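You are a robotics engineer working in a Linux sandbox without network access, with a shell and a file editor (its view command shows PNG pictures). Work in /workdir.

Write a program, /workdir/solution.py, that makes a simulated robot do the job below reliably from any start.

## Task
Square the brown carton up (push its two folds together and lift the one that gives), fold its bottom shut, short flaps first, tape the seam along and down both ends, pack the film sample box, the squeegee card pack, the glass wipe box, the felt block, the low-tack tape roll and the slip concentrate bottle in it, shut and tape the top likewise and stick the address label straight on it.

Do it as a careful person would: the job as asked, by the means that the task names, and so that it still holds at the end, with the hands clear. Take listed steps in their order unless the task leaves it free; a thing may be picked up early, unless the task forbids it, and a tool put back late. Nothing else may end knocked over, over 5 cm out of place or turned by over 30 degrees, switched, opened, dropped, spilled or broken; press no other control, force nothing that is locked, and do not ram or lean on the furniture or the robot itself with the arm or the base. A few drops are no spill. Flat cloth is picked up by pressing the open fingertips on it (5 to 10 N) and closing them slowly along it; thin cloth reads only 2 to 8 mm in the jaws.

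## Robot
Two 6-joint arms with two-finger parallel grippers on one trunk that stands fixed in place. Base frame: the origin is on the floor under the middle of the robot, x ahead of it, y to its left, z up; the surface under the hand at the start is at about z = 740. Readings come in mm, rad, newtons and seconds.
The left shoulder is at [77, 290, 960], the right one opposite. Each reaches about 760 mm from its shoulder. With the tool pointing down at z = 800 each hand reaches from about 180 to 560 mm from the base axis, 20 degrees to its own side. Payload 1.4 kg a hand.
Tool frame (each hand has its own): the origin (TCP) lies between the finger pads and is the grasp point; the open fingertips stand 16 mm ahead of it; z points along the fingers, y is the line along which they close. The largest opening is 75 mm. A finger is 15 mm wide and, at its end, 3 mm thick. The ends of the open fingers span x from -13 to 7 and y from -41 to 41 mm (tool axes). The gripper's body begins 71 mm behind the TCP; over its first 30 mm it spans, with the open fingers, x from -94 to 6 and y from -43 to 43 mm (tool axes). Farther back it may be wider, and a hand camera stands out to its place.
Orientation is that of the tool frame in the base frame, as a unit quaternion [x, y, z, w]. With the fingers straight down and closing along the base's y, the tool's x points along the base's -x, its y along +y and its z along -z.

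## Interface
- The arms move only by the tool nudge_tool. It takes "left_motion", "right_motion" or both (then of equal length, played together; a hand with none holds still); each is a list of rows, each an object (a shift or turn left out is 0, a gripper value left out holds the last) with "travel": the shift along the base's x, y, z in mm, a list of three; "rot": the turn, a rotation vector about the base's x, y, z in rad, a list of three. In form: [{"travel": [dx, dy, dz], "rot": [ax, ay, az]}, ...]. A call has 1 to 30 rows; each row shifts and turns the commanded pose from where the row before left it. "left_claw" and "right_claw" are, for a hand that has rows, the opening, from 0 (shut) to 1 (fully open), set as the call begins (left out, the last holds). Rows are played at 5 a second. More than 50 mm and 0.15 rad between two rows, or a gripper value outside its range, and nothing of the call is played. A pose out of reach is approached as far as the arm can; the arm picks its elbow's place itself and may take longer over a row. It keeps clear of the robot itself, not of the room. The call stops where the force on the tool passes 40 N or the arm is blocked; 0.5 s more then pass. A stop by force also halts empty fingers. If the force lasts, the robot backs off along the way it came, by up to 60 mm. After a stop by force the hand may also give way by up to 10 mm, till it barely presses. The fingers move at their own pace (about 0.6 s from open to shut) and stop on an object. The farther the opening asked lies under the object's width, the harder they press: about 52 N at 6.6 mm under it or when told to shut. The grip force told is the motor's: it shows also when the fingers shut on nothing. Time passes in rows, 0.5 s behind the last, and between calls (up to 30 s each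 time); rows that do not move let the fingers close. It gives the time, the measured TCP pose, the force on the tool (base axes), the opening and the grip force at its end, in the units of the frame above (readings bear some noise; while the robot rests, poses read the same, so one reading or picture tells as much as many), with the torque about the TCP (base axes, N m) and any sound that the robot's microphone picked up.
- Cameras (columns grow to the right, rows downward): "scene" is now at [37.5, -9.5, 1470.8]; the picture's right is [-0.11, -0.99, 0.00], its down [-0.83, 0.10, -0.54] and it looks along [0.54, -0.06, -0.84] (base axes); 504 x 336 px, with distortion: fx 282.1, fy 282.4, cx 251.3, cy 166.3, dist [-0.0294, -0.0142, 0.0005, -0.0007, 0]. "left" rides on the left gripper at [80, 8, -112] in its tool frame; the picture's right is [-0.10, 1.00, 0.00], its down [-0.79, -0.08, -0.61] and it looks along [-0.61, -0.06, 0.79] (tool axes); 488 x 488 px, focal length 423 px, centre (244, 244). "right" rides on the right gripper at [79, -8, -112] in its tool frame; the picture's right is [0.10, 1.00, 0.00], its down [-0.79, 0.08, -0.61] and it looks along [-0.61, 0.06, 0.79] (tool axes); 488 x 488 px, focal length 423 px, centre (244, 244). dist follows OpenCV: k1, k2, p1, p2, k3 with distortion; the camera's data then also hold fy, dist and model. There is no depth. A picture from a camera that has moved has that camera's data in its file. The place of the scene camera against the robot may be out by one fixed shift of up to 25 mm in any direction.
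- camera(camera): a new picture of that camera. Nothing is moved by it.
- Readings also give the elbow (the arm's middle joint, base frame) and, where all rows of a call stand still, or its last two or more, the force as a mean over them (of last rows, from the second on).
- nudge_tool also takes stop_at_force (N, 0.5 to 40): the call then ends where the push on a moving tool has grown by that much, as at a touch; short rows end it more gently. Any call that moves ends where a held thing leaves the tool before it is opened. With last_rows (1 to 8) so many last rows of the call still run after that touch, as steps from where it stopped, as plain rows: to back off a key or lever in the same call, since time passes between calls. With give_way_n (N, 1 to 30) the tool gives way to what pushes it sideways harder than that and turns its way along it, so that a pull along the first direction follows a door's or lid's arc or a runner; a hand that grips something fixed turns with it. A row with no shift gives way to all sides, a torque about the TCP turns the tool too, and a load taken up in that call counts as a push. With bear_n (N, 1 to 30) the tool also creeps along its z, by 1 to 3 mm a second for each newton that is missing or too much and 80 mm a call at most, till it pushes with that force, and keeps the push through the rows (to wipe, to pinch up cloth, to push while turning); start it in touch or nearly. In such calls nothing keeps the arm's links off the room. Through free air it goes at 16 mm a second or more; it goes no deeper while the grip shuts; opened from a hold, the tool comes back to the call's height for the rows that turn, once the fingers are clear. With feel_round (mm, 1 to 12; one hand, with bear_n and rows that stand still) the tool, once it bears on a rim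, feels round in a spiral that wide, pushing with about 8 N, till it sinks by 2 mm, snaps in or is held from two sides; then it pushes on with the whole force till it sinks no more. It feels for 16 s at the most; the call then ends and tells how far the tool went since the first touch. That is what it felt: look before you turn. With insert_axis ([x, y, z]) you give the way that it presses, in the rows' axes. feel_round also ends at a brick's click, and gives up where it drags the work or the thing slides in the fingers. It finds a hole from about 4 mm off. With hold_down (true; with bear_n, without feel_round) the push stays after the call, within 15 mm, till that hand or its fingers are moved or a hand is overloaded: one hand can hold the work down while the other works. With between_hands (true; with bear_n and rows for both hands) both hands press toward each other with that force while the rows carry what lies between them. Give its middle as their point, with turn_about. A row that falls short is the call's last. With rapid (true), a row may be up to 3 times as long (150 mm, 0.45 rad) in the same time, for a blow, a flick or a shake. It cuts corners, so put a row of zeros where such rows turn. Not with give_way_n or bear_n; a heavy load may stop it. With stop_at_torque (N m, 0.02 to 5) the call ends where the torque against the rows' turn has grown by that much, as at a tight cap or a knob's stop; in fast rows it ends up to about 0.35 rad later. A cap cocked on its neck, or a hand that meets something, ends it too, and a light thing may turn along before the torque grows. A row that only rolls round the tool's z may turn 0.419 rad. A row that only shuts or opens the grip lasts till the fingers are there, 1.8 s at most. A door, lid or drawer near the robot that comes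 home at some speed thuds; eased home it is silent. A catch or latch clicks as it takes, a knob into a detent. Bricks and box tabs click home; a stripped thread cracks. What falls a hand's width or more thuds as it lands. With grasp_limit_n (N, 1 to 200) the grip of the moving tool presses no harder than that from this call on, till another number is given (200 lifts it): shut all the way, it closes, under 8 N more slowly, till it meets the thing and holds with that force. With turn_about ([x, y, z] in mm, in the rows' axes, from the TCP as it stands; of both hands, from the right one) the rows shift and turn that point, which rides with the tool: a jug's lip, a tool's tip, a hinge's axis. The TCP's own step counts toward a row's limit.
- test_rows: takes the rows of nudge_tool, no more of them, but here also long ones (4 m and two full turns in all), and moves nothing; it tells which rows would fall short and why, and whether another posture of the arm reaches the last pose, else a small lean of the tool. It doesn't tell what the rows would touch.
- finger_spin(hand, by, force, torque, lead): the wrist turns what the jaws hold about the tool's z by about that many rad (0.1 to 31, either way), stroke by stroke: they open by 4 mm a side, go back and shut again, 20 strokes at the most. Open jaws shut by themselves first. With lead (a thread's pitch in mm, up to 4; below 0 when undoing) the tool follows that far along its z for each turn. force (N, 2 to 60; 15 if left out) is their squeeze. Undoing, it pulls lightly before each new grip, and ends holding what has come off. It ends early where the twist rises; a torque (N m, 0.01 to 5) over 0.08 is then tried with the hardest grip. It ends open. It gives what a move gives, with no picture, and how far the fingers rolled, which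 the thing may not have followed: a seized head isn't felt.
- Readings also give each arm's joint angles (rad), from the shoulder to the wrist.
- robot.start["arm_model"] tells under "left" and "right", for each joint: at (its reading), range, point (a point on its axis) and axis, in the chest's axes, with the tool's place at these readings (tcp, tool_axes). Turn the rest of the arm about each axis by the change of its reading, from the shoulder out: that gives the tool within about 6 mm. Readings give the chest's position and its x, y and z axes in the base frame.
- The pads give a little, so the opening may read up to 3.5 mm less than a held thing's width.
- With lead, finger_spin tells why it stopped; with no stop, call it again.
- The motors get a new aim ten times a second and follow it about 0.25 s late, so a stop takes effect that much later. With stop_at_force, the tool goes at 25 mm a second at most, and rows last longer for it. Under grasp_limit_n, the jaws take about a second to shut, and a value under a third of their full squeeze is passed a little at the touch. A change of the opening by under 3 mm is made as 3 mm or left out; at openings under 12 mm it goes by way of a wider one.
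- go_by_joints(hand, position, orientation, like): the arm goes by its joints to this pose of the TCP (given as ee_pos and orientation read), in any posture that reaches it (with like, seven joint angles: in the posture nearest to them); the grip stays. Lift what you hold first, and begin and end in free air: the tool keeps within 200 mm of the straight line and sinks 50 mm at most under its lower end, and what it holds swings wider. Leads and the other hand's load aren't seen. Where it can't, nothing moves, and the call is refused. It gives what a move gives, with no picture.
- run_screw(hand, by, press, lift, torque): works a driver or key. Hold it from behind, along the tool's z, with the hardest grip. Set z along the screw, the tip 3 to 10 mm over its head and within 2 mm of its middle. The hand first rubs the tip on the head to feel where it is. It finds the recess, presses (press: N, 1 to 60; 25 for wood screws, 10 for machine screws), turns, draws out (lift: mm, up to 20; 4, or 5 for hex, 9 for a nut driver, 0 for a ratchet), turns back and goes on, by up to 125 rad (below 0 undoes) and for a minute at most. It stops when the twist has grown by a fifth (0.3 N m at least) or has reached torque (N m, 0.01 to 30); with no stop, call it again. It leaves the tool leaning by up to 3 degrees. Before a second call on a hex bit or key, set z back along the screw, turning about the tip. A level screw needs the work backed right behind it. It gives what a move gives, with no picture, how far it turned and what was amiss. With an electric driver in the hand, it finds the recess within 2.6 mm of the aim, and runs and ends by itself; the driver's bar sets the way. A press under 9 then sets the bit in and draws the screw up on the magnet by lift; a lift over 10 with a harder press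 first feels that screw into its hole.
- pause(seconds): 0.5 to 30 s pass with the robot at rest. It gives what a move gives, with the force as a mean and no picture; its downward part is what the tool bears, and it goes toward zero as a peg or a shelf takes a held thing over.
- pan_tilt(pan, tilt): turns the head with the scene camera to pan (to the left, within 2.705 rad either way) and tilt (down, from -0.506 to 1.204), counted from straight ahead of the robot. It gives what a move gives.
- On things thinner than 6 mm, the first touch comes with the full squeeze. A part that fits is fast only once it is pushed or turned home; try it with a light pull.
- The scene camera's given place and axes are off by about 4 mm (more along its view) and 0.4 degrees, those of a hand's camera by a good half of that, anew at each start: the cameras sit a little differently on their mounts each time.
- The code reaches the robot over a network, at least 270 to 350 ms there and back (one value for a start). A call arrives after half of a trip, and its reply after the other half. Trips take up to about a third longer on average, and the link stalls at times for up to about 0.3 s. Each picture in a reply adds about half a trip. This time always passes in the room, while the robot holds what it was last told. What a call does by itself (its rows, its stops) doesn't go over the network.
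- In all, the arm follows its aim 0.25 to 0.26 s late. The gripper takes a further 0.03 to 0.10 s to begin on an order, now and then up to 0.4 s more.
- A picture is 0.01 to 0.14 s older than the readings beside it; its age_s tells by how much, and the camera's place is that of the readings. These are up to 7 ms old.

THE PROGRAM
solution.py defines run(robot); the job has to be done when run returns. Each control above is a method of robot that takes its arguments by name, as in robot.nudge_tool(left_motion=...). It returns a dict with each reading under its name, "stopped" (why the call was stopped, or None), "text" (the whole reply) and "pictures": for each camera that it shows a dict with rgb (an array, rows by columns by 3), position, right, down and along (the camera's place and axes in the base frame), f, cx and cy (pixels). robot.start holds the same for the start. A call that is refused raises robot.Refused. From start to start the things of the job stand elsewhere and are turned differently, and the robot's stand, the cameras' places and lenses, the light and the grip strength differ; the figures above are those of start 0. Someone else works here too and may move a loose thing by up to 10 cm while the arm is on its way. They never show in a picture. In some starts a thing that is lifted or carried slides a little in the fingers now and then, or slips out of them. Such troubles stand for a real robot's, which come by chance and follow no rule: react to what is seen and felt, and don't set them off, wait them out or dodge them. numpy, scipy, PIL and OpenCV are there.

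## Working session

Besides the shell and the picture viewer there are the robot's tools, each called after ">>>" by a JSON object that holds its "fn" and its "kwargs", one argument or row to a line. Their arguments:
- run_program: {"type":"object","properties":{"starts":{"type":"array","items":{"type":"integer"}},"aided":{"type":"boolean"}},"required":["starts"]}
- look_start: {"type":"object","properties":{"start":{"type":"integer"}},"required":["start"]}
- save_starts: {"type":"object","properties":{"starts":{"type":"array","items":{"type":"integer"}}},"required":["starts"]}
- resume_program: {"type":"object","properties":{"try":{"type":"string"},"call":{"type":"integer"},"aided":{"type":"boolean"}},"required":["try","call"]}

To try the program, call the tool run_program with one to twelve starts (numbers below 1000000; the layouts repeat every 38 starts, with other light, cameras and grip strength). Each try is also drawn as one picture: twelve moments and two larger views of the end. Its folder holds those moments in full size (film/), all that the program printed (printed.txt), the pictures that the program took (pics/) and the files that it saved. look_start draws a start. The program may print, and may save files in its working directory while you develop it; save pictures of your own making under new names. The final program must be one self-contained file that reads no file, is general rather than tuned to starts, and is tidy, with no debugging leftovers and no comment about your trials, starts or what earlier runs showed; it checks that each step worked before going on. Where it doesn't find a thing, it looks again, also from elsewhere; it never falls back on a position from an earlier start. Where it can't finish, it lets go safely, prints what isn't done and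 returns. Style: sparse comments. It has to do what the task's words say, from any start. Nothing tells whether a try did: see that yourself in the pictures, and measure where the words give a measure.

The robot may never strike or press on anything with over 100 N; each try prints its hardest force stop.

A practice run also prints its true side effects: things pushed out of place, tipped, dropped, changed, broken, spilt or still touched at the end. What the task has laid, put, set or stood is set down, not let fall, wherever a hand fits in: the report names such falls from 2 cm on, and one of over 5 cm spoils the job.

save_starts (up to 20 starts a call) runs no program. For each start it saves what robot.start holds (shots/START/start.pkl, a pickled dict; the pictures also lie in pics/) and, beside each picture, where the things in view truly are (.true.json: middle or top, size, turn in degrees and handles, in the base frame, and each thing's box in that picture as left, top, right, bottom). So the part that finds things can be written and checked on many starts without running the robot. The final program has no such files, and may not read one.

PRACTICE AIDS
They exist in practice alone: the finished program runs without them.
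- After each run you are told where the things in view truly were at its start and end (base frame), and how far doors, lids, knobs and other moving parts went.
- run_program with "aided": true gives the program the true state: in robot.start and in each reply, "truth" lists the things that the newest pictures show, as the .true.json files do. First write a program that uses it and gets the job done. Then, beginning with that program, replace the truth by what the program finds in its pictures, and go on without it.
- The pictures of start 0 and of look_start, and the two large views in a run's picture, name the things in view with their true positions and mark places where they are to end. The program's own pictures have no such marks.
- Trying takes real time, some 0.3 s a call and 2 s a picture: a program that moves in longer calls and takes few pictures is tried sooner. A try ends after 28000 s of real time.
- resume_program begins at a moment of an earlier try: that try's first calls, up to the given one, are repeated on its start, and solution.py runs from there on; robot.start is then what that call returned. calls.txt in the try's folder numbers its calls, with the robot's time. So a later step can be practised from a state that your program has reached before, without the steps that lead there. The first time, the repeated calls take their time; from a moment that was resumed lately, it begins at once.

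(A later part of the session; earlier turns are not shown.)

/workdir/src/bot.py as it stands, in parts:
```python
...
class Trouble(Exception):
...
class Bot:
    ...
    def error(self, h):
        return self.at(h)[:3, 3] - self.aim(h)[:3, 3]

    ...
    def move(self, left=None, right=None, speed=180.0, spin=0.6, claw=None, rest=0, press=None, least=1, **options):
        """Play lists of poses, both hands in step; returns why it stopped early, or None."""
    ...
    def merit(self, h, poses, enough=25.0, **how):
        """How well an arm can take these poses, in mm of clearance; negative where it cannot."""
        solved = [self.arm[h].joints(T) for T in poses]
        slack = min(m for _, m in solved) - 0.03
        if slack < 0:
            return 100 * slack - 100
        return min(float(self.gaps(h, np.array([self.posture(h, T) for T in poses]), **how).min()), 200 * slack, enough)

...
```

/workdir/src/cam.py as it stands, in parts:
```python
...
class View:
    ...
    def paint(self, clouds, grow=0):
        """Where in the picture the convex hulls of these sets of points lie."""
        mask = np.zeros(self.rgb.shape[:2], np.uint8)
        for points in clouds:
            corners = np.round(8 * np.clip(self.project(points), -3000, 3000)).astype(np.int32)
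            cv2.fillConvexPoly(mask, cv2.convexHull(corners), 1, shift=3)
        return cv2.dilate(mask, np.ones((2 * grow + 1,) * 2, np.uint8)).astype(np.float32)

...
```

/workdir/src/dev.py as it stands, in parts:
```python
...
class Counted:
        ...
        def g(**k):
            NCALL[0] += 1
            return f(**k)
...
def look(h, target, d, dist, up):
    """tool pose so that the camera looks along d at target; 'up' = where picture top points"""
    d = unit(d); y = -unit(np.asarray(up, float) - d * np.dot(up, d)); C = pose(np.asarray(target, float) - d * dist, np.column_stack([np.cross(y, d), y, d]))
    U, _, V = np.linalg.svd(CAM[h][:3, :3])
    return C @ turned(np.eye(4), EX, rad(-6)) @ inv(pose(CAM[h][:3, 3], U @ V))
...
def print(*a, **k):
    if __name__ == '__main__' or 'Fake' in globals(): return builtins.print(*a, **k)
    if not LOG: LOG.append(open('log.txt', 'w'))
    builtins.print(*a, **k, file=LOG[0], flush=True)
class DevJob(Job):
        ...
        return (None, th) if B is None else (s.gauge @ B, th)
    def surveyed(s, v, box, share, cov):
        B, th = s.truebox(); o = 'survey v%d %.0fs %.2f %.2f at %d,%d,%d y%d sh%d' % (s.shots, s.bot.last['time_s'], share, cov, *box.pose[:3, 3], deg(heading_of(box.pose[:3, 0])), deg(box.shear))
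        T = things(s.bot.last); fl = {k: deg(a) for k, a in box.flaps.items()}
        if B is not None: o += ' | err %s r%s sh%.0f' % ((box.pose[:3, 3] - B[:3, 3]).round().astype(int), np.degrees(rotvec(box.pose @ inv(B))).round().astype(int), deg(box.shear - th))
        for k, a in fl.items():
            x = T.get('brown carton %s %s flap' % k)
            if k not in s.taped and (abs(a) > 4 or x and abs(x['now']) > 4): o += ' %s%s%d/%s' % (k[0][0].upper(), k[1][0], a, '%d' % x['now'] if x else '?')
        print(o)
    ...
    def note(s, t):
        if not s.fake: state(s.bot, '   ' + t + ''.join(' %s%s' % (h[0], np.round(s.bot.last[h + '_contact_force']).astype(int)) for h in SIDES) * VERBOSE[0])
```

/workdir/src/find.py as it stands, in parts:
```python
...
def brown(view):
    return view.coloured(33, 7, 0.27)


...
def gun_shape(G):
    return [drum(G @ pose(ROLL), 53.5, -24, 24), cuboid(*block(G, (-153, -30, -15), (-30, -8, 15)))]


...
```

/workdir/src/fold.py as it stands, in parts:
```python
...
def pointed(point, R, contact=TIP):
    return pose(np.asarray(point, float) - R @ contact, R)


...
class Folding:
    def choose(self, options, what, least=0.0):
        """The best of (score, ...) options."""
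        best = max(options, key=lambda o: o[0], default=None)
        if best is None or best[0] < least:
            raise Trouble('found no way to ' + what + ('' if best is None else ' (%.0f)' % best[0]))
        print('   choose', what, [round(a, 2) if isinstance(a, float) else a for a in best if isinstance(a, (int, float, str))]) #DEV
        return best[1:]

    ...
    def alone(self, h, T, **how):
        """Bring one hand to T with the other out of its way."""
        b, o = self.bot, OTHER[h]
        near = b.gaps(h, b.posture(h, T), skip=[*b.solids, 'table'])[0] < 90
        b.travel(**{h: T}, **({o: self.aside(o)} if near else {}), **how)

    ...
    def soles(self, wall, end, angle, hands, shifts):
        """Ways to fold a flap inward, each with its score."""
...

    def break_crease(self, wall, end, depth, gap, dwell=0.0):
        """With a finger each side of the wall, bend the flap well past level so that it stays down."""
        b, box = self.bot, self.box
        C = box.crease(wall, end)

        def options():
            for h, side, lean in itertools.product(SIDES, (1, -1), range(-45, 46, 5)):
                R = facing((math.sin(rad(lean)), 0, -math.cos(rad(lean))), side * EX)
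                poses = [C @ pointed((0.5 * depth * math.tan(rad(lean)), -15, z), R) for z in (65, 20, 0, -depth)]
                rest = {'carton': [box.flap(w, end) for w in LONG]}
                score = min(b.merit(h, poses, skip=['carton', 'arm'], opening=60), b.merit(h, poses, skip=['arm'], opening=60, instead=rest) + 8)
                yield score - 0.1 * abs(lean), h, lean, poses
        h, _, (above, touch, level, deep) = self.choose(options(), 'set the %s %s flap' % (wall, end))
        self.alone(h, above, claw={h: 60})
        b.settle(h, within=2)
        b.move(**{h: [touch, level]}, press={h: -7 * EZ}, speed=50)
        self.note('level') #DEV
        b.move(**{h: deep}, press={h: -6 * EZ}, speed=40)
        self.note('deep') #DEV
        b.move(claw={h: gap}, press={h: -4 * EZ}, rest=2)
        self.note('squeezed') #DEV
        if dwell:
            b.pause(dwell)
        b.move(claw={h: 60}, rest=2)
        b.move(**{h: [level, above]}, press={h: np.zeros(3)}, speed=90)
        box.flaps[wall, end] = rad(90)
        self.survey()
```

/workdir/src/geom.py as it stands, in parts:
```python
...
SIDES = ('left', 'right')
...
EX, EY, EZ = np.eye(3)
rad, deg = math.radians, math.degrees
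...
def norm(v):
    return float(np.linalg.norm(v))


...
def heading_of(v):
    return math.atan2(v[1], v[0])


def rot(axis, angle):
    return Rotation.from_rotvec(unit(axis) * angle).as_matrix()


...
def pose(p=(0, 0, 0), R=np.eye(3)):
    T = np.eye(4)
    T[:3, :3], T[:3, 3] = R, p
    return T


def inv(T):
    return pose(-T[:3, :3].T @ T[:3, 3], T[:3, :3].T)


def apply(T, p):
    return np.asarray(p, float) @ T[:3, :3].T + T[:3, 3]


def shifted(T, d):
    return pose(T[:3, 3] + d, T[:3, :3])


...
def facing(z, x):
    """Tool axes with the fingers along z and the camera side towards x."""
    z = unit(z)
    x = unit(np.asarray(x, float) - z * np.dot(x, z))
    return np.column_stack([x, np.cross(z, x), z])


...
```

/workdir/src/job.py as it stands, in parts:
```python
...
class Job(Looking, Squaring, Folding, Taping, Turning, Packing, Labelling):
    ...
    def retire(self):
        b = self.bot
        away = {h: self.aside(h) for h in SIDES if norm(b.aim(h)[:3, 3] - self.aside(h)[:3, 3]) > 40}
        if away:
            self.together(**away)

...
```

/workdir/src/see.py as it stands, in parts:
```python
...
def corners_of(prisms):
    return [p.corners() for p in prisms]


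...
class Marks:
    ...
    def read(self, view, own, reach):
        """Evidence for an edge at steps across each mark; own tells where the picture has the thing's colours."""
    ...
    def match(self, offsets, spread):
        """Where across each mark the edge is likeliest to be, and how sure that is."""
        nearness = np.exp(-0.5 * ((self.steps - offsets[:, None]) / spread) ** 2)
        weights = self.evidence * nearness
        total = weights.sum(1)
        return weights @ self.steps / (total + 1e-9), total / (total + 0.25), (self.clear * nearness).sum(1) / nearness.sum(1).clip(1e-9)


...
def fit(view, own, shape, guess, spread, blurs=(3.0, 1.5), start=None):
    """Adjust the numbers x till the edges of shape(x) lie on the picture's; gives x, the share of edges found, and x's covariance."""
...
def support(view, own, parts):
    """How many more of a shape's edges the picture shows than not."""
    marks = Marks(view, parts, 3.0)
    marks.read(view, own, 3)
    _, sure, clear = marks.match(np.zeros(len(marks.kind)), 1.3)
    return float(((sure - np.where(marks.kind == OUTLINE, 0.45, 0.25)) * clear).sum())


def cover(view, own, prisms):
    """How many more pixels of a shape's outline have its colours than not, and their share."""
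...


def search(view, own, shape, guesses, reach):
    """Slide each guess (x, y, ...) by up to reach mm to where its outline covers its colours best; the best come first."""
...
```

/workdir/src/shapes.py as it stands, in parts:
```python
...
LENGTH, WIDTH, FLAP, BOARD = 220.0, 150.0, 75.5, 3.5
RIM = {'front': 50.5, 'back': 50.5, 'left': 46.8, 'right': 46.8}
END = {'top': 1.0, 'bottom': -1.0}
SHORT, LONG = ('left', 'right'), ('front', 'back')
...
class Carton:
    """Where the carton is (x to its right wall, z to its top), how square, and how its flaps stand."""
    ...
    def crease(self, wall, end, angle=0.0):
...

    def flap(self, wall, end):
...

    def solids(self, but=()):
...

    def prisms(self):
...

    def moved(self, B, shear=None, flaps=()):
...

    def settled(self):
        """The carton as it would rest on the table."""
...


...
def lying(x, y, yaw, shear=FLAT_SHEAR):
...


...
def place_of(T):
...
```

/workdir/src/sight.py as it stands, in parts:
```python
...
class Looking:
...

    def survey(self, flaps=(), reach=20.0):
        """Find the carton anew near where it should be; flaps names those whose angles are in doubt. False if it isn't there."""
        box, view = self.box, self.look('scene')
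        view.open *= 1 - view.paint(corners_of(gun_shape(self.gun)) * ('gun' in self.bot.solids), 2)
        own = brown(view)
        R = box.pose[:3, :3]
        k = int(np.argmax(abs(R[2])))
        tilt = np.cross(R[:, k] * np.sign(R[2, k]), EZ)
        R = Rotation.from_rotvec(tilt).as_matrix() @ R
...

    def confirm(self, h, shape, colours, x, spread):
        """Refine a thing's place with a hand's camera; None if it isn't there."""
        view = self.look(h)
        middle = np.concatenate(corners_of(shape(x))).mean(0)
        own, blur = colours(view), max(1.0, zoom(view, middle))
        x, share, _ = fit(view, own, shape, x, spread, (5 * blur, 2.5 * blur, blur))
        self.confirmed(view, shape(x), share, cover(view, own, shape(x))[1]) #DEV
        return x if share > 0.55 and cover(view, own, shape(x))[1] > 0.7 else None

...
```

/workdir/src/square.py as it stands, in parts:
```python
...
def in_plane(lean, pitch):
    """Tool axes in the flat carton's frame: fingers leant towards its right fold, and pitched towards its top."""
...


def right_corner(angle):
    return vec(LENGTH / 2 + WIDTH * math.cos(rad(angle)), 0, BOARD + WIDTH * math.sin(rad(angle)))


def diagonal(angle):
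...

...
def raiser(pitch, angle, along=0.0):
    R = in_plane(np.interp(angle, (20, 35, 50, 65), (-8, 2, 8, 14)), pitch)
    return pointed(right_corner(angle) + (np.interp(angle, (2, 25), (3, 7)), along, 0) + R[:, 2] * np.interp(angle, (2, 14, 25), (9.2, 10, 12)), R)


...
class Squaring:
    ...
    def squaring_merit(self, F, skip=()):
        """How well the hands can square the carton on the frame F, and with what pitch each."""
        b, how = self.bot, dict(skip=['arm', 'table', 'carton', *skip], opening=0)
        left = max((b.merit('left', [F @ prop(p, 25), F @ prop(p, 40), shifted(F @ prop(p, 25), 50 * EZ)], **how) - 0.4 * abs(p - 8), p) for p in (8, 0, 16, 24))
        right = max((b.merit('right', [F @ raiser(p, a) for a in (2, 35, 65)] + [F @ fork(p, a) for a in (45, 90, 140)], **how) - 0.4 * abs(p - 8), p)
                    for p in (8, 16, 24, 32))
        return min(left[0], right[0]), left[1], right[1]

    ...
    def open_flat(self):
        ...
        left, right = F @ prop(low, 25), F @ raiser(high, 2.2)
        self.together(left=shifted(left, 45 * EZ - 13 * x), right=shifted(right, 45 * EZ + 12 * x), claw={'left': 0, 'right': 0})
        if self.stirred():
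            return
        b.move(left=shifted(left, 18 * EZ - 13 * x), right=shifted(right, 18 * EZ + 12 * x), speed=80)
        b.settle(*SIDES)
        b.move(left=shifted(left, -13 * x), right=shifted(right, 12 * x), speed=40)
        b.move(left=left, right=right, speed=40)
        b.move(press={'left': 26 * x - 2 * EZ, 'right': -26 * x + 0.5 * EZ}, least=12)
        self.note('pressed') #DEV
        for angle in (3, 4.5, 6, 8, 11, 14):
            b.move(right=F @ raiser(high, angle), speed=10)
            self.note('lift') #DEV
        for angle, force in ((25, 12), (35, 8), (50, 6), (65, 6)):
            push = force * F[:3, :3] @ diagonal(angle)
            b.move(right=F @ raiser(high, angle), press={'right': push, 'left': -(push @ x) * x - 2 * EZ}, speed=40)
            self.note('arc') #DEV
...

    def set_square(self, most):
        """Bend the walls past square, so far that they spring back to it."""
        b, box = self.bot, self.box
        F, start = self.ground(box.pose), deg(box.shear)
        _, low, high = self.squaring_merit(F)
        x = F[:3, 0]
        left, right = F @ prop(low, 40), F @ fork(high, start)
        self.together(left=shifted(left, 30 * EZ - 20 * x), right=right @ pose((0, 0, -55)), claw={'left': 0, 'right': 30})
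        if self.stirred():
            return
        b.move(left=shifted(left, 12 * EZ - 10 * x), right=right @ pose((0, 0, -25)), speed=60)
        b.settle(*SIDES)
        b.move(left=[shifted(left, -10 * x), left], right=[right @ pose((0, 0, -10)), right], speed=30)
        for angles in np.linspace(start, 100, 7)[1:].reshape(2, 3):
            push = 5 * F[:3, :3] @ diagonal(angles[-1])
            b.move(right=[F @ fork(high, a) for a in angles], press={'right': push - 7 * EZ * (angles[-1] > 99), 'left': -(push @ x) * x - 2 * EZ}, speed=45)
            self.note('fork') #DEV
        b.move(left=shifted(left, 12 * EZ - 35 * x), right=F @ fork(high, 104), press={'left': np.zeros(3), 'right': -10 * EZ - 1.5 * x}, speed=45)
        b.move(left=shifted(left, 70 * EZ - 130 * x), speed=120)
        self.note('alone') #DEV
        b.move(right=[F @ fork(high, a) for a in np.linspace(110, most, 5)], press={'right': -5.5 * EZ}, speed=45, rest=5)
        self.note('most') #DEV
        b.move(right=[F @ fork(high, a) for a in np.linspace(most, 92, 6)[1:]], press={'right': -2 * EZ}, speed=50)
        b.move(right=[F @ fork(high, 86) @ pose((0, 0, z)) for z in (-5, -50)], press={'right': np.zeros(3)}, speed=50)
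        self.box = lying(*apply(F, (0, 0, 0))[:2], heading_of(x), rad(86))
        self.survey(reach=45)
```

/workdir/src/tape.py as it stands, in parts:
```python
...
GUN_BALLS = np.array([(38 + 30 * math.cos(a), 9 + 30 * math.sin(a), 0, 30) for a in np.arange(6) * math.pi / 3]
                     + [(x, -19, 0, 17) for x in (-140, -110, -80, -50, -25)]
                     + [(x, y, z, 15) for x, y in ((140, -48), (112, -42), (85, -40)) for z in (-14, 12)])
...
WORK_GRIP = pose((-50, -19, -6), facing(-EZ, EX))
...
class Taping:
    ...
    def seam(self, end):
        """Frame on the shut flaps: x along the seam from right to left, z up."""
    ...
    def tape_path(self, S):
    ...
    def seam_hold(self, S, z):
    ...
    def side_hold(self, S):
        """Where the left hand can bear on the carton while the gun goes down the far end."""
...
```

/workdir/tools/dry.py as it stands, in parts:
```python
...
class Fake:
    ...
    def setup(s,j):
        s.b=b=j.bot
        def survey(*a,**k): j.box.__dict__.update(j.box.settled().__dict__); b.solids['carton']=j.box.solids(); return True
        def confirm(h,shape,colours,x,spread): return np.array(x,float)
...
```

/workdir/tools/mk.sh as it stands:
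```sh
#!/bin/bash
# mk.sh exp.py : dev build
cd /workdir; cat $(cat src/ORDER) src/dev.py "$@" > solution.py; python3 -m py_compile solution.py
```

```bash
cd /workdir && python3 - <<'EOF'
import re
s=open('src/square.py').read()
s=s.replace("""    R = in_plane(np.interp(angle, (20, 35, 50, 65), (-8, 2, 8, 14)), pitch)
    return pointed(right_corner(angle) + (np.interp(angle, (2, 25), (3, 7)), along, 0) + R[:, 2] * np.interp(angle, (2, 14, 25), (9.2, 10, 12)), R)
""","""    R = in_plane(np.interp(angle, (18, 35, 65, 95), (-6, 2, 13, 22)), pitch)
    return pointed(right_corner(angle) + (np.interp(angle, (2, 25), (3, 7)), along, 0) + R[:, 2] * np.interp(angle, (2, 14, 50), (9.2, 10, 18)), R)
""")
s=s.replace("[F @ raiser(p, a) for a in (2, 35, 65)]","[F @ raiser(p, a) for a in (2, 50, 95)]")
a=s.index("        b.move(press={'left': 26 * x"); z=s.index("    def set_square")
s=s[:a]+"""        b.move(press={'left': 21 * x - 2 * EZ, 'right': -21 * x + 0.5 * EZ}, least=10)
        b.move(right=[F @ raiser(high, a) for a in (6, 12)], speed=10)
        self.note('lift') #DEV
        for angles, force in (((18, 25), 11), ((35, 45), 6), ((55, 65, 75), 4), ((85, 95), 3.5)):
            push = force * F[:3, :3] @ diagonal(angles[-1])
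            stop = b.move(right=[F @ raiser(high, a) for a in angles], press={'right': push, 'left': -(push @ x) * x - 2 * EZ}, speed=45)
            self.note('arc') #DEV
            if stop or norm(b.error('right')) > 25:
                break
        back = [F @ raiser(high, a) for a in range(angles[-1], min(angles[-1], 45) - 1, -10)]
        b.move(right=back, press={h: np.zeros(3) for h in SIDES}, speed=70)
        b.move(left=shifted(left, 50 * EZ - 25 * x), right=shifted(back[-1], 45 * EZ + 35 * x), speed=80)
        self.resurvey([lying_on(F, shear) for shear in (43, 2.2, 20, 65)])

"""+s[z:]
s=s.replace("""        self.box = lying(*apply(F, (0, 0, 0))[:2], heading_of(x), rad(86))
        self.survey(reach=45)
""","""        self.resurvey([lying_on(F, shear) for shear in (86, 45, 65, 105)])
""")
s=s.replace("""def right_corner(angle):""","""def lying_on(F, angle):
    return lying(*apply(F, (WIDTH / 2 * math.cos(rad(angle)), 0, 0))[:2], heading_of(F[:3, 0]), rad(angle))


def right_corner(angle):""")
open('src/square.py','w').write(s)

s=open('src/sight.py').read()
a=s.index("    def survey(self"); z=s.index("    def confirm(self")
s=s[:a]+'''    def match(self, view, box, flaps, reach):
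        """Fit a guess at the carton to a view: how well it is borne out, whether that is enough, and the carton."""
        own, R = brown(view), box.pose[:3, :3]
        k = int(np.argmax(abs(R[2])))
        R = Rotation.from_rotvec(np.cross(R[:, k] * np.sign(R[2, k]), EZ)).as_matrix() @ R
        upper = [(wall, end) for wall in RIM for end in END if END[end] * R[2, 2] > 0.5 and end not in self.taped]

        def model(x):
            return box.moved(pose((x[0], x[1], 0), rot(EZ, x[2]) @ R), x[3], zip(upper, x[4:])).settled()

        def shape(x):
            return model(x).prisms()
        guess = np.r_[box.pose[:2, 3], 0, box.shear, [box.flaps[key] for key in upper]]
        spread = np.r_[reach, reach, 0.005 * reach, 1e-3 if self.taped or box.shear < rad(5) else 0.06, [0.1] * len(upper)]
        starts = [guess + np.r_[0, 0, turn, 0, [0] * len(upper)] for turn in (0, -0.1, 0.1, -0.2, 0.2, -0.35, 0.35)[:3 if reach < 50 else 7]]
        fits = [fit(view, own, shape, guess, spread, (3.0, 1.5), start) for start in [guess] + search(view, own, shape, starts, 1.5 * reach)[:2]]
        x = max((f[0] for f in fits), key=lambda x: support(view, own, shape(x)))
        for key in flaps:
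            i = 4 + upper.index(key)
            tries = [np.r_[x[:i], angle, x[i + 1:]] for angle in np.radians(range(0, 100, 6))]
            x = max(tries, key=lambda y: support(view, own, shape(y)) - 3 * abs(y[i] - guess[i]))
        x, share, _ = fit(view, own, shape, np.r_[guess[:3], x[3:]], spread, (2.0, 1.2), x)
        covered = cover(view, own, shape(x))[1]
        self.surveyed(view, model(x), share, covered, support(view, own, shape(x))) #DEV
        return support(view, own, shape(x)), share > 0.55 and covered > 0.8, model(x)

    def survey(self, flaps=(), reach=20.0, guesses=None):
        """Find the carton anew near where it should be; flaps names those whose angles are in doubt. False if it isn't there."""
        view = self.look('scene')
        if 'gun' in self.bot.solids:
            view.open *= 1 - view.paint(corners_of(gun_shape(self.gun)), 2)
        _, found, box = max((self.match(view, box, flaps, reach) for box in guesses or [self.box]), key=lambda m: m[0])
        if found:
            self.box.__dict__.update(box.__dict__)
        self.bot.solids['carton'] = self.box.solids()
        return found

    def resurvey(self, guesses, flaps=()):
        """Find the carton after a step that may have left it in one of several ways, the likeliest first."""
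        self.box.__dict__.update(guesses[0].__dict__)
        if not self.survey(flaps, 30, guesses):
            self.retire()
            if not self.survey(flaps, 100, guesses):
                raise Trouble('lost sight of the carton')

'''+s[z:]
open('src/sight.py','w').write(s)
s=open('src/dev.py').read()
s=s.replace("def surveyed(s, v, box, share, cov):","def surveyed(s, v, box, share, cov, sup):").replace("'survey v%d %.0fs %.2f %.2f at %d,%d,%d y%d sh%d' % (s.shots, s.bot.last['time_s'], share, cov,","'survey v%d %.0fs %.2f %.2f %d at %d,%d,%d y%d sh%d' % (s.shots, s.bot.last['time_s'], share, cov, sup,").replace("if k not in s.taped and","if k[1] not in s.taped and")
open('src/dev.py','w').write(s)
s=open('tools/dry.py').read()
s=s.replace("def survey(*a,**k): j.box","def survey(*a,**k): j.box")
open('tools/dry.py','w').write(s)
EOF
cat > exp/q0.py <<'EOF'
def run(robot):
    j=DevJob(robot); b=j.bot
    p=b.solids['poster'][0]; foot=(p[0]@pose(-p[1]*(1,0,1)))[:2,3]
    print('edge %d box %s gun %s %d label %s %d poster %s'%(j.bounds[0,0],place_of(j.box.pose)[:2].round(),j.gun[:2,3].round(),deg(heading_of(j.gun[:3,0])),j.label[:2,3].round(),deg(heading_of(j.label[:3,0])),foot.round()),' '.join('%s%d,%d'%(g.name[:2],*g.pose[:2,3]) for g in j.goods))
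EOF
tools/mk.sh exp/q0.py && python3 tools/dry.py $(seq 0 37) | grep -v "^dry" | paste - - | cut -c3-
```

```text
 0	edge 274 box [ 445. -190.] gun [ 469. -546.] 0 label [ 630. -435.] 0 poster [737. -95.] gl366,216 lo477,298 sq492,97 fi670,211 fe645,-32 sl394,91
 1	edge 317 box [495. -40.] gun [ 519. -396.] 0 label [ 680. -285.] 0 poster [780.  55.] gl420,238 lo727,193 sq457,437 fi597,294 fe608,197 sl573,390
 2	edge 277 box [445. -90.] gun [ 469. -446.] 0 label [ 630. -335.] 0 poster [739.   5.] gl422,150 lo325,359 sq663,71 fi679,264 fe472,364 sl334,150
 3	edge 264 box [486. -78.] gun [ 518. -435.] 0 label [ 784. -308.] -9 poster [726.  16.] gl424,176 lo647,230 sq699,427 fi553,242 fe541,425 sl445,307
 4	edge 261 box [ 460. -169.] gun [ 512. -531.] 0 label [ 630. -385.] 0 poster [723. -80.] gl459,336 lo530,143 sq639,43 fi682,218 fe412,164 sl583,304
 5	edge 185 box [ 345. -140.] gun [ 369. -496.] 0 label [ 530. -385.] 0 poster [625. -45.] gl242,185 lo409,97 sq600,233 fi461,288 fe354,253 sl243,292
 6	edge 185 box [357. -95.] gun [ 405. -455.] 0 label [ 545. -377.] -3 poster [614.  -4.] gl263,162 lo604,267 sq454,217 fi420,435 fe235,289 sl501,311
 7	edge 191 box [ 345. -190.] gun [ 369. -546.] 0 label [ 530. -435.] 0 poster [653. -95.] gl488,256 lo578,72 sq472,118 fi547,-60 fe412,291 sl252,143
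 8	edge 185 box [ 393. -183.] gun [ 394. -543.] 0 label [ 637. -379.] 4 poster [630. -92.] gl407,377 lo508,342 sq367,118 fi557,32 fe247,121 sl451,223
 9	edge 302 box [393. -58.] gun [ 413. -414.] 0 label [ 574. -303.] 0 poster [764.  37.] gl522,210 lo331,378 sq662,149 fi627,327 fe424,220 sl397,301
 10	edge 264 box [454. -71.] gun [ 457. -430.] 0 label [ 560. -321.] -9 poster [727.  21.] gl390,210 lo490,285 sq448,430 fi600,257 fe297,166 sl629,112
 11	edge 239 box [ 419. -118.] gun [ 435. -474.] 0 label [ 610. -419.] 2 poster [701. -23.] gl468,378 lo366,309 sq288,200 fi509,253 fe410,144 sl607,-12
 12	edge 185 box [ 345. -101.] gun [ 352. -459.] 0 label [ 513. -348.] 0 poster [602.  -8.] gl565,246 lo306,337 sq412,319 fi384,212 fe503,91 sl415,436
 13	edge 224 box [437. -66.] gun [ 419. -435.] 0 label [ 580. -324.] 0 poster [687.  16.] gl387,476 lo388,324 sq590,26 fi476,229 fe286,188 sl557,121
 14	edge 185 box [ 358. -157.] gun [ 413. -519.] 0 label [ 589. -400.] -13 poster [601. -68.] gl278,104 lo316,255 sq382,101 fi457,219 fe234,199 sl536,46
 15	edge 242 box [445. -40.] gun [ 469. -396.] 0 label [ 630. -285.] 0 poster [704.  55.] gl629,127 lo314,398 sq481,327 fi599,401 fe365,252 sl697,279
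 16	edge 364 box [ 486. -197.] gun [ 498. -554.] 0 label [ 659. -443.] 0 poster [ 827. -103.] gl584,156 lo456,207 sq642,306 fi720,128 fe614,62 sl510,68
 17	edge 321 box [510.  58.] gun [ 506. -303.] 0 label [ 735. -216.] -18 poster [783. 148.] gl690,182 lo530,313 sq555,503 fi692,448 fe393,371 sl521,408
 18	edge 235 box [402. -57.] gun [ 457. -419.] 0 label [ 563. -246.] -3 poster [698.  32.] gl275,177 lo476,384 sq603,163 fi458,237 fe290,344 sl584,266
 19	edge 263 box [436.  13.] gun [ 447. -344.] 0 label [ 608. -233.] 0 poster [726. 107.] gl489,331 lo392,468 sq579,298 fi585,459 fe430,250 sl383,324
 20	edge 200 box [ 395. -140.] gun [ 419. -496.] 0 label [ 580. -385.] 0 poster [663. -45.] gl336,232 lo486,324 sq572,-13 fi451,215 fe269,100 sl400,123
 21	edge 217 box [ 426. -171.] gun [ 523. -586.] 0 label [ 580. -385.] 0 poster [ 679. -135.] gl261,34 lo261,155 sq452,136 fi598,140 fe456,44 sl419,270
 22	edge 318 box [ 495. -190.] gun [ 519. -546.] 0 label [ 680. -435.] 0 poster [781. -95.] gl663,-108 lo411,200 sq572,213 fi627,58 fe665,152 sl557,289
 23	edge 212 box [395.  10.] gun [ 419. -346.] 0 label [ 580. -235.] 0 poster [674. 105.] gl575,173 lo271,461 sq589,17 fi587,285 fe374,363 sl468,440
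 24	edge 189 box [395. -44.] gun [ 402. -402.] 0 label [ 563. -291.] 0 poster [651.  49.] gl498,228 lo438,520 sq575,98 fi356,380 fe523,361 sl339,242
 25	edge 354 box [485. -20.] gun [ 495. -318.] -1 label [ 689. -268.] 0 poster [817.  72.] gl462,290 lo361,310 sq640,364 fi717,-64 fe409,450 sl717,282
 26	edge 213 box [442.   7.] gun [ 430. -358.] 0 label [ 591. -247.] 0 poster [675.  93.] gl583,186 lo408,455 sq482,295 fi583,383 fe320,235 sl318,347
 27	edge 278 box [ 450. -124.] gun [ 502. -485.] 0 label [ 663. -374.] 0 poster [740. -34.] gl365,360 lo686,46 sq535,194 fi667,-156 fe388,182 sl658,147
 28	edge 249 box [328. -28.] gun [ 356. -384.] 0 label [ 517. -273.] 0 poster [712.  67.] gl523,7 lo308,367 sq390,261 fi555,241 fe279,264 sl392,520
 29	edge 239 box [ 394. -176.] gun [ 428. -533.] 0 label [ 589. -422.] 0 poster [701. -82.] gl623,-14 lo357,361 sq521,125 fi642,235 fe622,130 sl435,162
 30	edge 322 box [ 502. -199.] gun [ 534. -555.] 0 label [ 695. -444.] 0 poster [ 784. -104.] gl494,111 lo591,319 sq448,340 fi680,161 fe356,194 sl355,92
 31	edge 185 box [373. -88.] gun [ 407. -445.] 0 label [ 568. -334.] 0 poster [631.   6.] gl409,289 lo289,234 sq395,152 fi555,381 fe233,428 sl540,297
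 32	edge 242 box [368. -80.] gun [ 402. -442.] 9 label [ 585. -332.] 0 poster [705.   8.] gl460,520 lo339,259 sq635,101 fi605,255 fe465,250 sl277,340
 33	edge 228 box [483.  44.] gun [ 433. -378.] 0 label [ 594. -267.] 0 poster [690.  73.] gl348,262 lo623,368 sq500,352 fi601,225 fe325,382 sl418,342
 34	edge 290 box [ 445. -133.] gun [ 476. -489.] 0 label [ 637. -378.] 0 poster [753. -38.] gl701,103 lo394,121 sq525,151 fi630,263 fe361,239 sl612,125
 35	edge 232 box [409. -78.] gun [ 436. -434.] 0 label [ 580. -335.] 0 poster [694.  17.] gl428,387 lo389,185 sq254,248 fi594,-68 fe578,338 sl290,144
 36	edge 286 box [445.  10.] gun [ 469. -346.] 0 label [ 630. -235.] 0 poster [749. 105.] gl652,49 lo338,387 sq452,498 fi647,355 fe634,173 sl537,343
 37	edge 240 box [ 401. -153.] gun [ 461. -518.] 0 label [ 622. -407.] 0 poster [702. -67.] gl326,260 lo448,305 sq639,230 fi518,99 fe286,91 sl390,120
```

```bash
cd /workdir && python3 - <<'EOF'
s=open('src/fold.py').read()
a=s.index("    def break_crease("); z=s.index("        self.alone(h, above, claw={h: 60})")
s=s[:a]+'''    def straddles(self, wall, end, depth):
        b, box = self.bot, self.box
        C, rest = box.crease(wall, end), {'carton': [box.flap(w, end) for w in LONG]}
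        for h, side, lean in itertools.product(SIDES, (1, -1), range(-45, 46, 5)):
            R = facing((math.sin(rad(lean)), 0, -math.cos(rad(lean))), side * EX)
            poses = [C @ pointed((0.5 * depth * math.tan(rad(lean)), -15, z), R) for z in (65, 20, 0, -depth)]
            score = b.merit(h, poses, skip=['carton', 'arm'], opening=60)
            if score > -10:
                yield min(score, b.merit(h, poses, skip=['arm'], opening=60, instead=rest) + 8) - 0.1 * abs(lean), h, lean, poses

    def break_crease(self, wall, end, depth, gap, dwell=0.0):
        """With a finger each side of the wall, bend the flap well past level so that it stays down."""
        b, box = self.bot, self.box
        h, _, (above, touch, level, deep) = self.choose(self.straddles(wall, end, depth), 'set the %s %s flap' % (wall, end))
'''+s[z:]
open('src/fold.py','w').write(s)
EOF
cat > exp/q1.py <<'EOF'
def standing(x, y, a, end):
    if end == 'bottom': return Carton(pose((x, y, 866), rot(EZ, rad(a)) @ np.column_stack([-EX, EY, -EZ])), rad(88))
    c = Carton(pose((x, y, 794), rot(EZ, rad(a))), rad(90)); c.flaps.update({(w, 'bottom'): rad(90) for w in RIM}); return c
def best(o): return max([a[0] for a in o] + [-99])
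def run(robot):
    j=DevJob(robot); b=j.bot; arm=b.arm['right']
    for end in ('bottom','top'):
      for a in (110,125,140,155):
        print(end,a,'  tape/hold/side/short/long/straddle   y=-190..50')
        for x in range(360,541,30):
            row=''
            for y in range(-190,51,60):
                j.box=standing(x,y,a,end); b.solids={'carton':j.box.solids()}; S=j.seam(end)
                arm.holds=np.c_[apply(inv(WORK_GRIP), GUN_BALLS[:, :3]), GUN_BALLS[:, 3]]
                t=b.merit('right',j.tape_path(S),skip=['arm','carton'],opening=22)
                if t<-5: row+=' |%23s'%''; arm.holds=np.zeros((0,4)); continue
                h=b.merit('left',[j.seam_hold(S,z) for z in (0,80)],skip=['arm','carton'],opening=64)
                s=best(j.side_hold(S)); arm.holds=np.zeros((0,4))
                sh=min(best(j.soles(w,end,86,SIDES,[0])) for w in SHORT)
                near,far=sorted(SHORT,key=lambda w:-j.box.crease(w,end)[1,3])
                j.box.flaps.update({(w,end):rad(80) for w in SHORT})
                st=best(j.straddles(far,end,36))
                lo=min(best(j.soles(w,end,86,['right'],(-15,-45,-70))) for w in LONG)
                row+=' |'+''.join('%4d'%max(v,-99) for v in (t,h,s,sh,lo,st))[1:]
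            print(x,row)
EOF
tools/mk.sh exp/q1.py && time python3 tools/dry.py 15
```

```text
== 15
bottom 110   tape/hold/side/short/long/straddle   y=-190..50
360  | 24  25   6   0  -9   2 | 17  25   6  -7  -9   2 | 10  25  -6   0  -9   2 |  4  25 -20   0  -9   2 |                       
390  | 25  25   6   0  -9   2 | 25  25   6  -4  -9   2 | 25  25 -10   0  -9   2 | 15  25 -23   0  -9   2 | -1  25 -47   0  -9   2
420  | 25  25 -21   0  -9   2 | 25  25  -1   0  -9   2 | 25  25 -10   0  -9   2 | 25  25 -25   0  -9   2 | 15  25 -54   0  -9   2
450  | 25  25 -99   0  -9   2 | 25  25 -21   0  -9   2 | 25  25 -21   0  -9   2 | 25  25 -32   0  -9   2 | 25  25 -54   0  -9  -1
480  | 25 -99 -99   0  -9   2 | 25  25 -99   0  -9   2 | 25  25 -30   0  -9   2 | 25  25 -31   0  -9  -1 | 25  25 -99   0  -9  -1
510  | 25 -99 -99   0  -9   2 | 25 -99 -99   0  -9   2 | 25  25 -99   0  -9  -1 | 25  25 -99   0  -9  -1 | 25  25 -99   0  -9  -1
540  | 25 -99 -99   0  -9  -1 | 25 -99 -99   0  -9  -1 | 25   8 -99 -99  -9  -1 | 25  25 -99 -35  -9  -1 | 24  25 -99 -38 -20  -3
bottom 125   tape/hold/side/short/long/straddle   y=-190..50
360  | -4  25  22 -10  -9   2 |                        |                        |                        |                       
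390  | 22  25   6   0  -9   2 | 16  25  11   0  -9   2 |  8  25   6   0  -9   2 |  4  25   6   0  -9   2 |  0  25 -23   0  -9   2
420  | 25  25   6   0  -9   2 | 25  25   6  -1  -9   2 | 25  25   6   0  -9   2 | 21  25   5   0  -9   2 | 13  25 -14  -2  -9  -1
450  | 25  25   6   0  -9   2 | 25  25   6  -2  -9   2 | 25  25   6   0  -9   2 | 25  25   3   0  -9   2 | 25  25 -15 -13  -9  -1
480  | 25 -99   6   0  -9   2 | 25  25   6   0  -9   2 | 25  25   6   0  -9  -1 | 25  25   2   0  -9  -1 | 25  25 -16 -13  -9  -1
510  | 25 -99 -21   0 -20  -1 | 25  25   6   0  -9  -1 | 25  25   6   0  -9  -1 | 25  25  -2 -35 -20  -1 | 25  25 -16 -15 -20  -3
540  | 25 -99 -99   0 -20  -1 | 25 -99 -21   0 -20  -1 | 25  25 -21 -99 -20  -1 | 25  25 -21 -35 -20  -3 | 25  25 -22 -35 -32  -3
bottom 140   tape/hold/side/short/long/straddle   y=-190..50
360  |  4  25  23   0  -9   2 |                        |                        |                        |                       
390  |  4  25  23   0  -9   2 | 12  25  23   0  -9   2 | -3  25  23   0  -9   2 |                        |                       
420  |  6  25  22  -1  -9   2 | 25  25  22   0  -9   2 | 23  25  23   0  -9   2 | 16  25  22  -1  -9   2 | 11  25   6   0  -9  -1
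450  |  9  25  22  -4  -9   2 | 25  25  22   0  -9   2 | 25  25  22   0  -9  -1 | 25  25  15   0  -9  -1 | 25  25   6 -13 -20  -1
480  | 13 -99   6  -8 -20  -1 | 25  25  13   0 -20  -1 | 25  25  22   0 -20  -1 | 25  25   8   0 -20  -1 | 25  25   6 -13 -20  -3
510  | 13 -99   6 -13 -20  -1 | 25  25   6   0 -20  -1 | 25  25   6   0 -20  -2 | 25  25   6 -35 -28  -3 | 25  25   6 -35 -28  -3
540  |                        |                        |                        | 23  25   6 -99 -28 -99 | 12  25   6 -35 -30 -99
bottom 155   tape/hold/side/short/long/straddle   y=-190..50
360  | -4  25  24  -8  -9   2 |                        |                        |                        |                       
390  | -4  25  23  -8  -9   2 | -4  25  24  -7  -9   2 | 11  25  24   0  -9   2 |                        |                       
420  | -4  25  23  -8 -20   2 | -3  25  23  -8 -20   2 | 25  25  24   0 -20  -1 | 24  25  24   0 -20  -1 | 16  25  24   0 -20  -1
450  |                        | -1  25  23  -8 -20  -1 | 25  25  23  -3 -20  -1 | 25  25  24   0 -20  -1 | 25  25  24 -10 -28  -3
480  |                        |                        |                        |                        |                       
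510  |                        |                        |                        |                        |                       
540  |                        |                        |                        |                        |                       
top 110   tape/hold/side/short/long/straddle   y=-190..50
360  | 10  25   6   0 -10   2 | 10  25   6   0 -17   2 |  3  25   5   0 -10   2 | -1  25   2   0 -10   2 |                       
390  | 25  25   6   0 -10   2 | 25  25   6   0 -10   2 | 19  25  -2   0 -10   2 | 13  25  -4   0 -10   2 |                       
420  | 25  25   6   0 -10   2 | 25  25   2   0 -10   2 | 25  25 -10   0 -10   2 | 24  25 -14   0 -10   2 |  8  25 -43   0 -10   2
450  | 25  25 -21   0 -10   2 | 25  25   1   0 -10   2 | 25  25 -16   0 -10   2 | 25  25 -27   0 -10   2 | 25  25 -34   0 -10   2
480  | 25  25 -99   0 -10   2 | 25  25 -21   0 -10   2 | 25  25 -26   0 -10   2 | 25  25 -31   0 -10   2 | 25  25 -44   0 -10   2
510  | 25 -99 -99   0 -10   2 | 25  25 -99   1 -10   2 | 25  25 -24   0 -10   2 | 25  25 -40   0 -10   2 | 25  25 -99   0 -10   0
540  | 25 -99 -99   0 -10   2 | 25  25 -99   1 -10   2 | 25  25 -99   0 -10   1 | 25  25 -99 -35 -10   0 | 25  25 -99  -3 -10   0
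top 125   tape/hold/side/short/long/straddle   y=-190..50
360  | -4  25  22   0 -10   2 |                        |                        |                        |                       
390  | 13  25  22   0 -10   2 | 13  25  22   0 -10   2 |  8  25  15   1 -10   2 |  0  25   8   0 -10   2 |                       
420  | 15  25   6   0 -10   2 | 25  25  13   0 -10   2 | 25  25   6   0 -10   2 | 14  25   6   0 -10   2 |  8  25   6   0 -10   2
450  | 18  25   6   0 -10   2 | 25  25   6   0 -10   2 | 25  25   6   0 -10   2 | 25  25   6   0 -10   2 | 22  25   0   0 -10   2
480  | 21  25   6   0 -10   2 | 25  25   6   0 -10   2 | 25  25   6   0 -10   2 | 25  25   4   1 -10   2 | 25  25  -7   0 -10   0
510  | 25  25   6   0 -10   2 | 25  25   6   0 -10   2 | 25  25   6   0 -10   2 | 25  25   0   0 -10   0 | 25  25 -14 -10 -10   0
540  | 25 -99 -21   0 -25   0 | 25  25   6   0 -10   0 | 25  25   6   0 -25   0 | 25  25  -1 -35 -25  -2 | 25  25 -17 -15 -25  -2
top 140   tape/hold/side/short/long/straddle   y=-190..50
360  |                        |                        |                        |                        |                       
390  |                        |  4  25  24   0 -10   2 | -3  25  24   0 -10   2 |                        |                       
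420  |                        |  7  25  23   0 -10   2 | 23  25  24   0 -10   2 | 15  25  22   0 -10   2 |  7  25   8   0 -10   2
450  |                        |  9  25  22   0 -10   2 | 25  25  23   0 -10   2 | 25  25  22   0 -10   2 | 22  25   9   0 -10   0
480  |                        | 12  25  22   0 -10   2 | 25  25  22   0 -10   2 | 25  25  22   0 -10   0 | 25  25   6  -1 -25   0
510  |  1  25   6  -3 -25   0 | 16  25   6   0 -25   0 | 25  25  22   0 -25   0 | 25  25  18   0 -25  -2 | 25  25   6 -10 -25  -2
540  |                        | 21  25   6   0 -25  -2 | 25  25   6   0 -25  -2 | 25  25   6 -15 -28  -2 | 25  25   6 -35 -28  -2
top 155   tape/hold/side/short/long/straddle   y=-190..50
360  |                        |                        |                        |                        |                       
390  |                        |                        |  0  19  24   0 -10   2 |                        |                       
420  |                        |                        |  0  25  24  -3 -10   2 | 17  25  24   0 -10   2 | 16  25  24   0 -25   0
450  |                        |                        |  2  25  24  -3 -25   2 | 19  25  24   0 -25   0 | 25  25  24   0 -25  -2
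480  |                        |                        |  4  25  24  -3 -25   0 | 19  25  24   0 -25  -2 |                       
510  |                        |                        |                        |                        |                       
540  |                        |                        |                        |                        |                       
dry: 0 calls, 0 s sim, 246.4 s cpu
real	4m6.997s
user	4m6.524s
sys	0m0.082s
```

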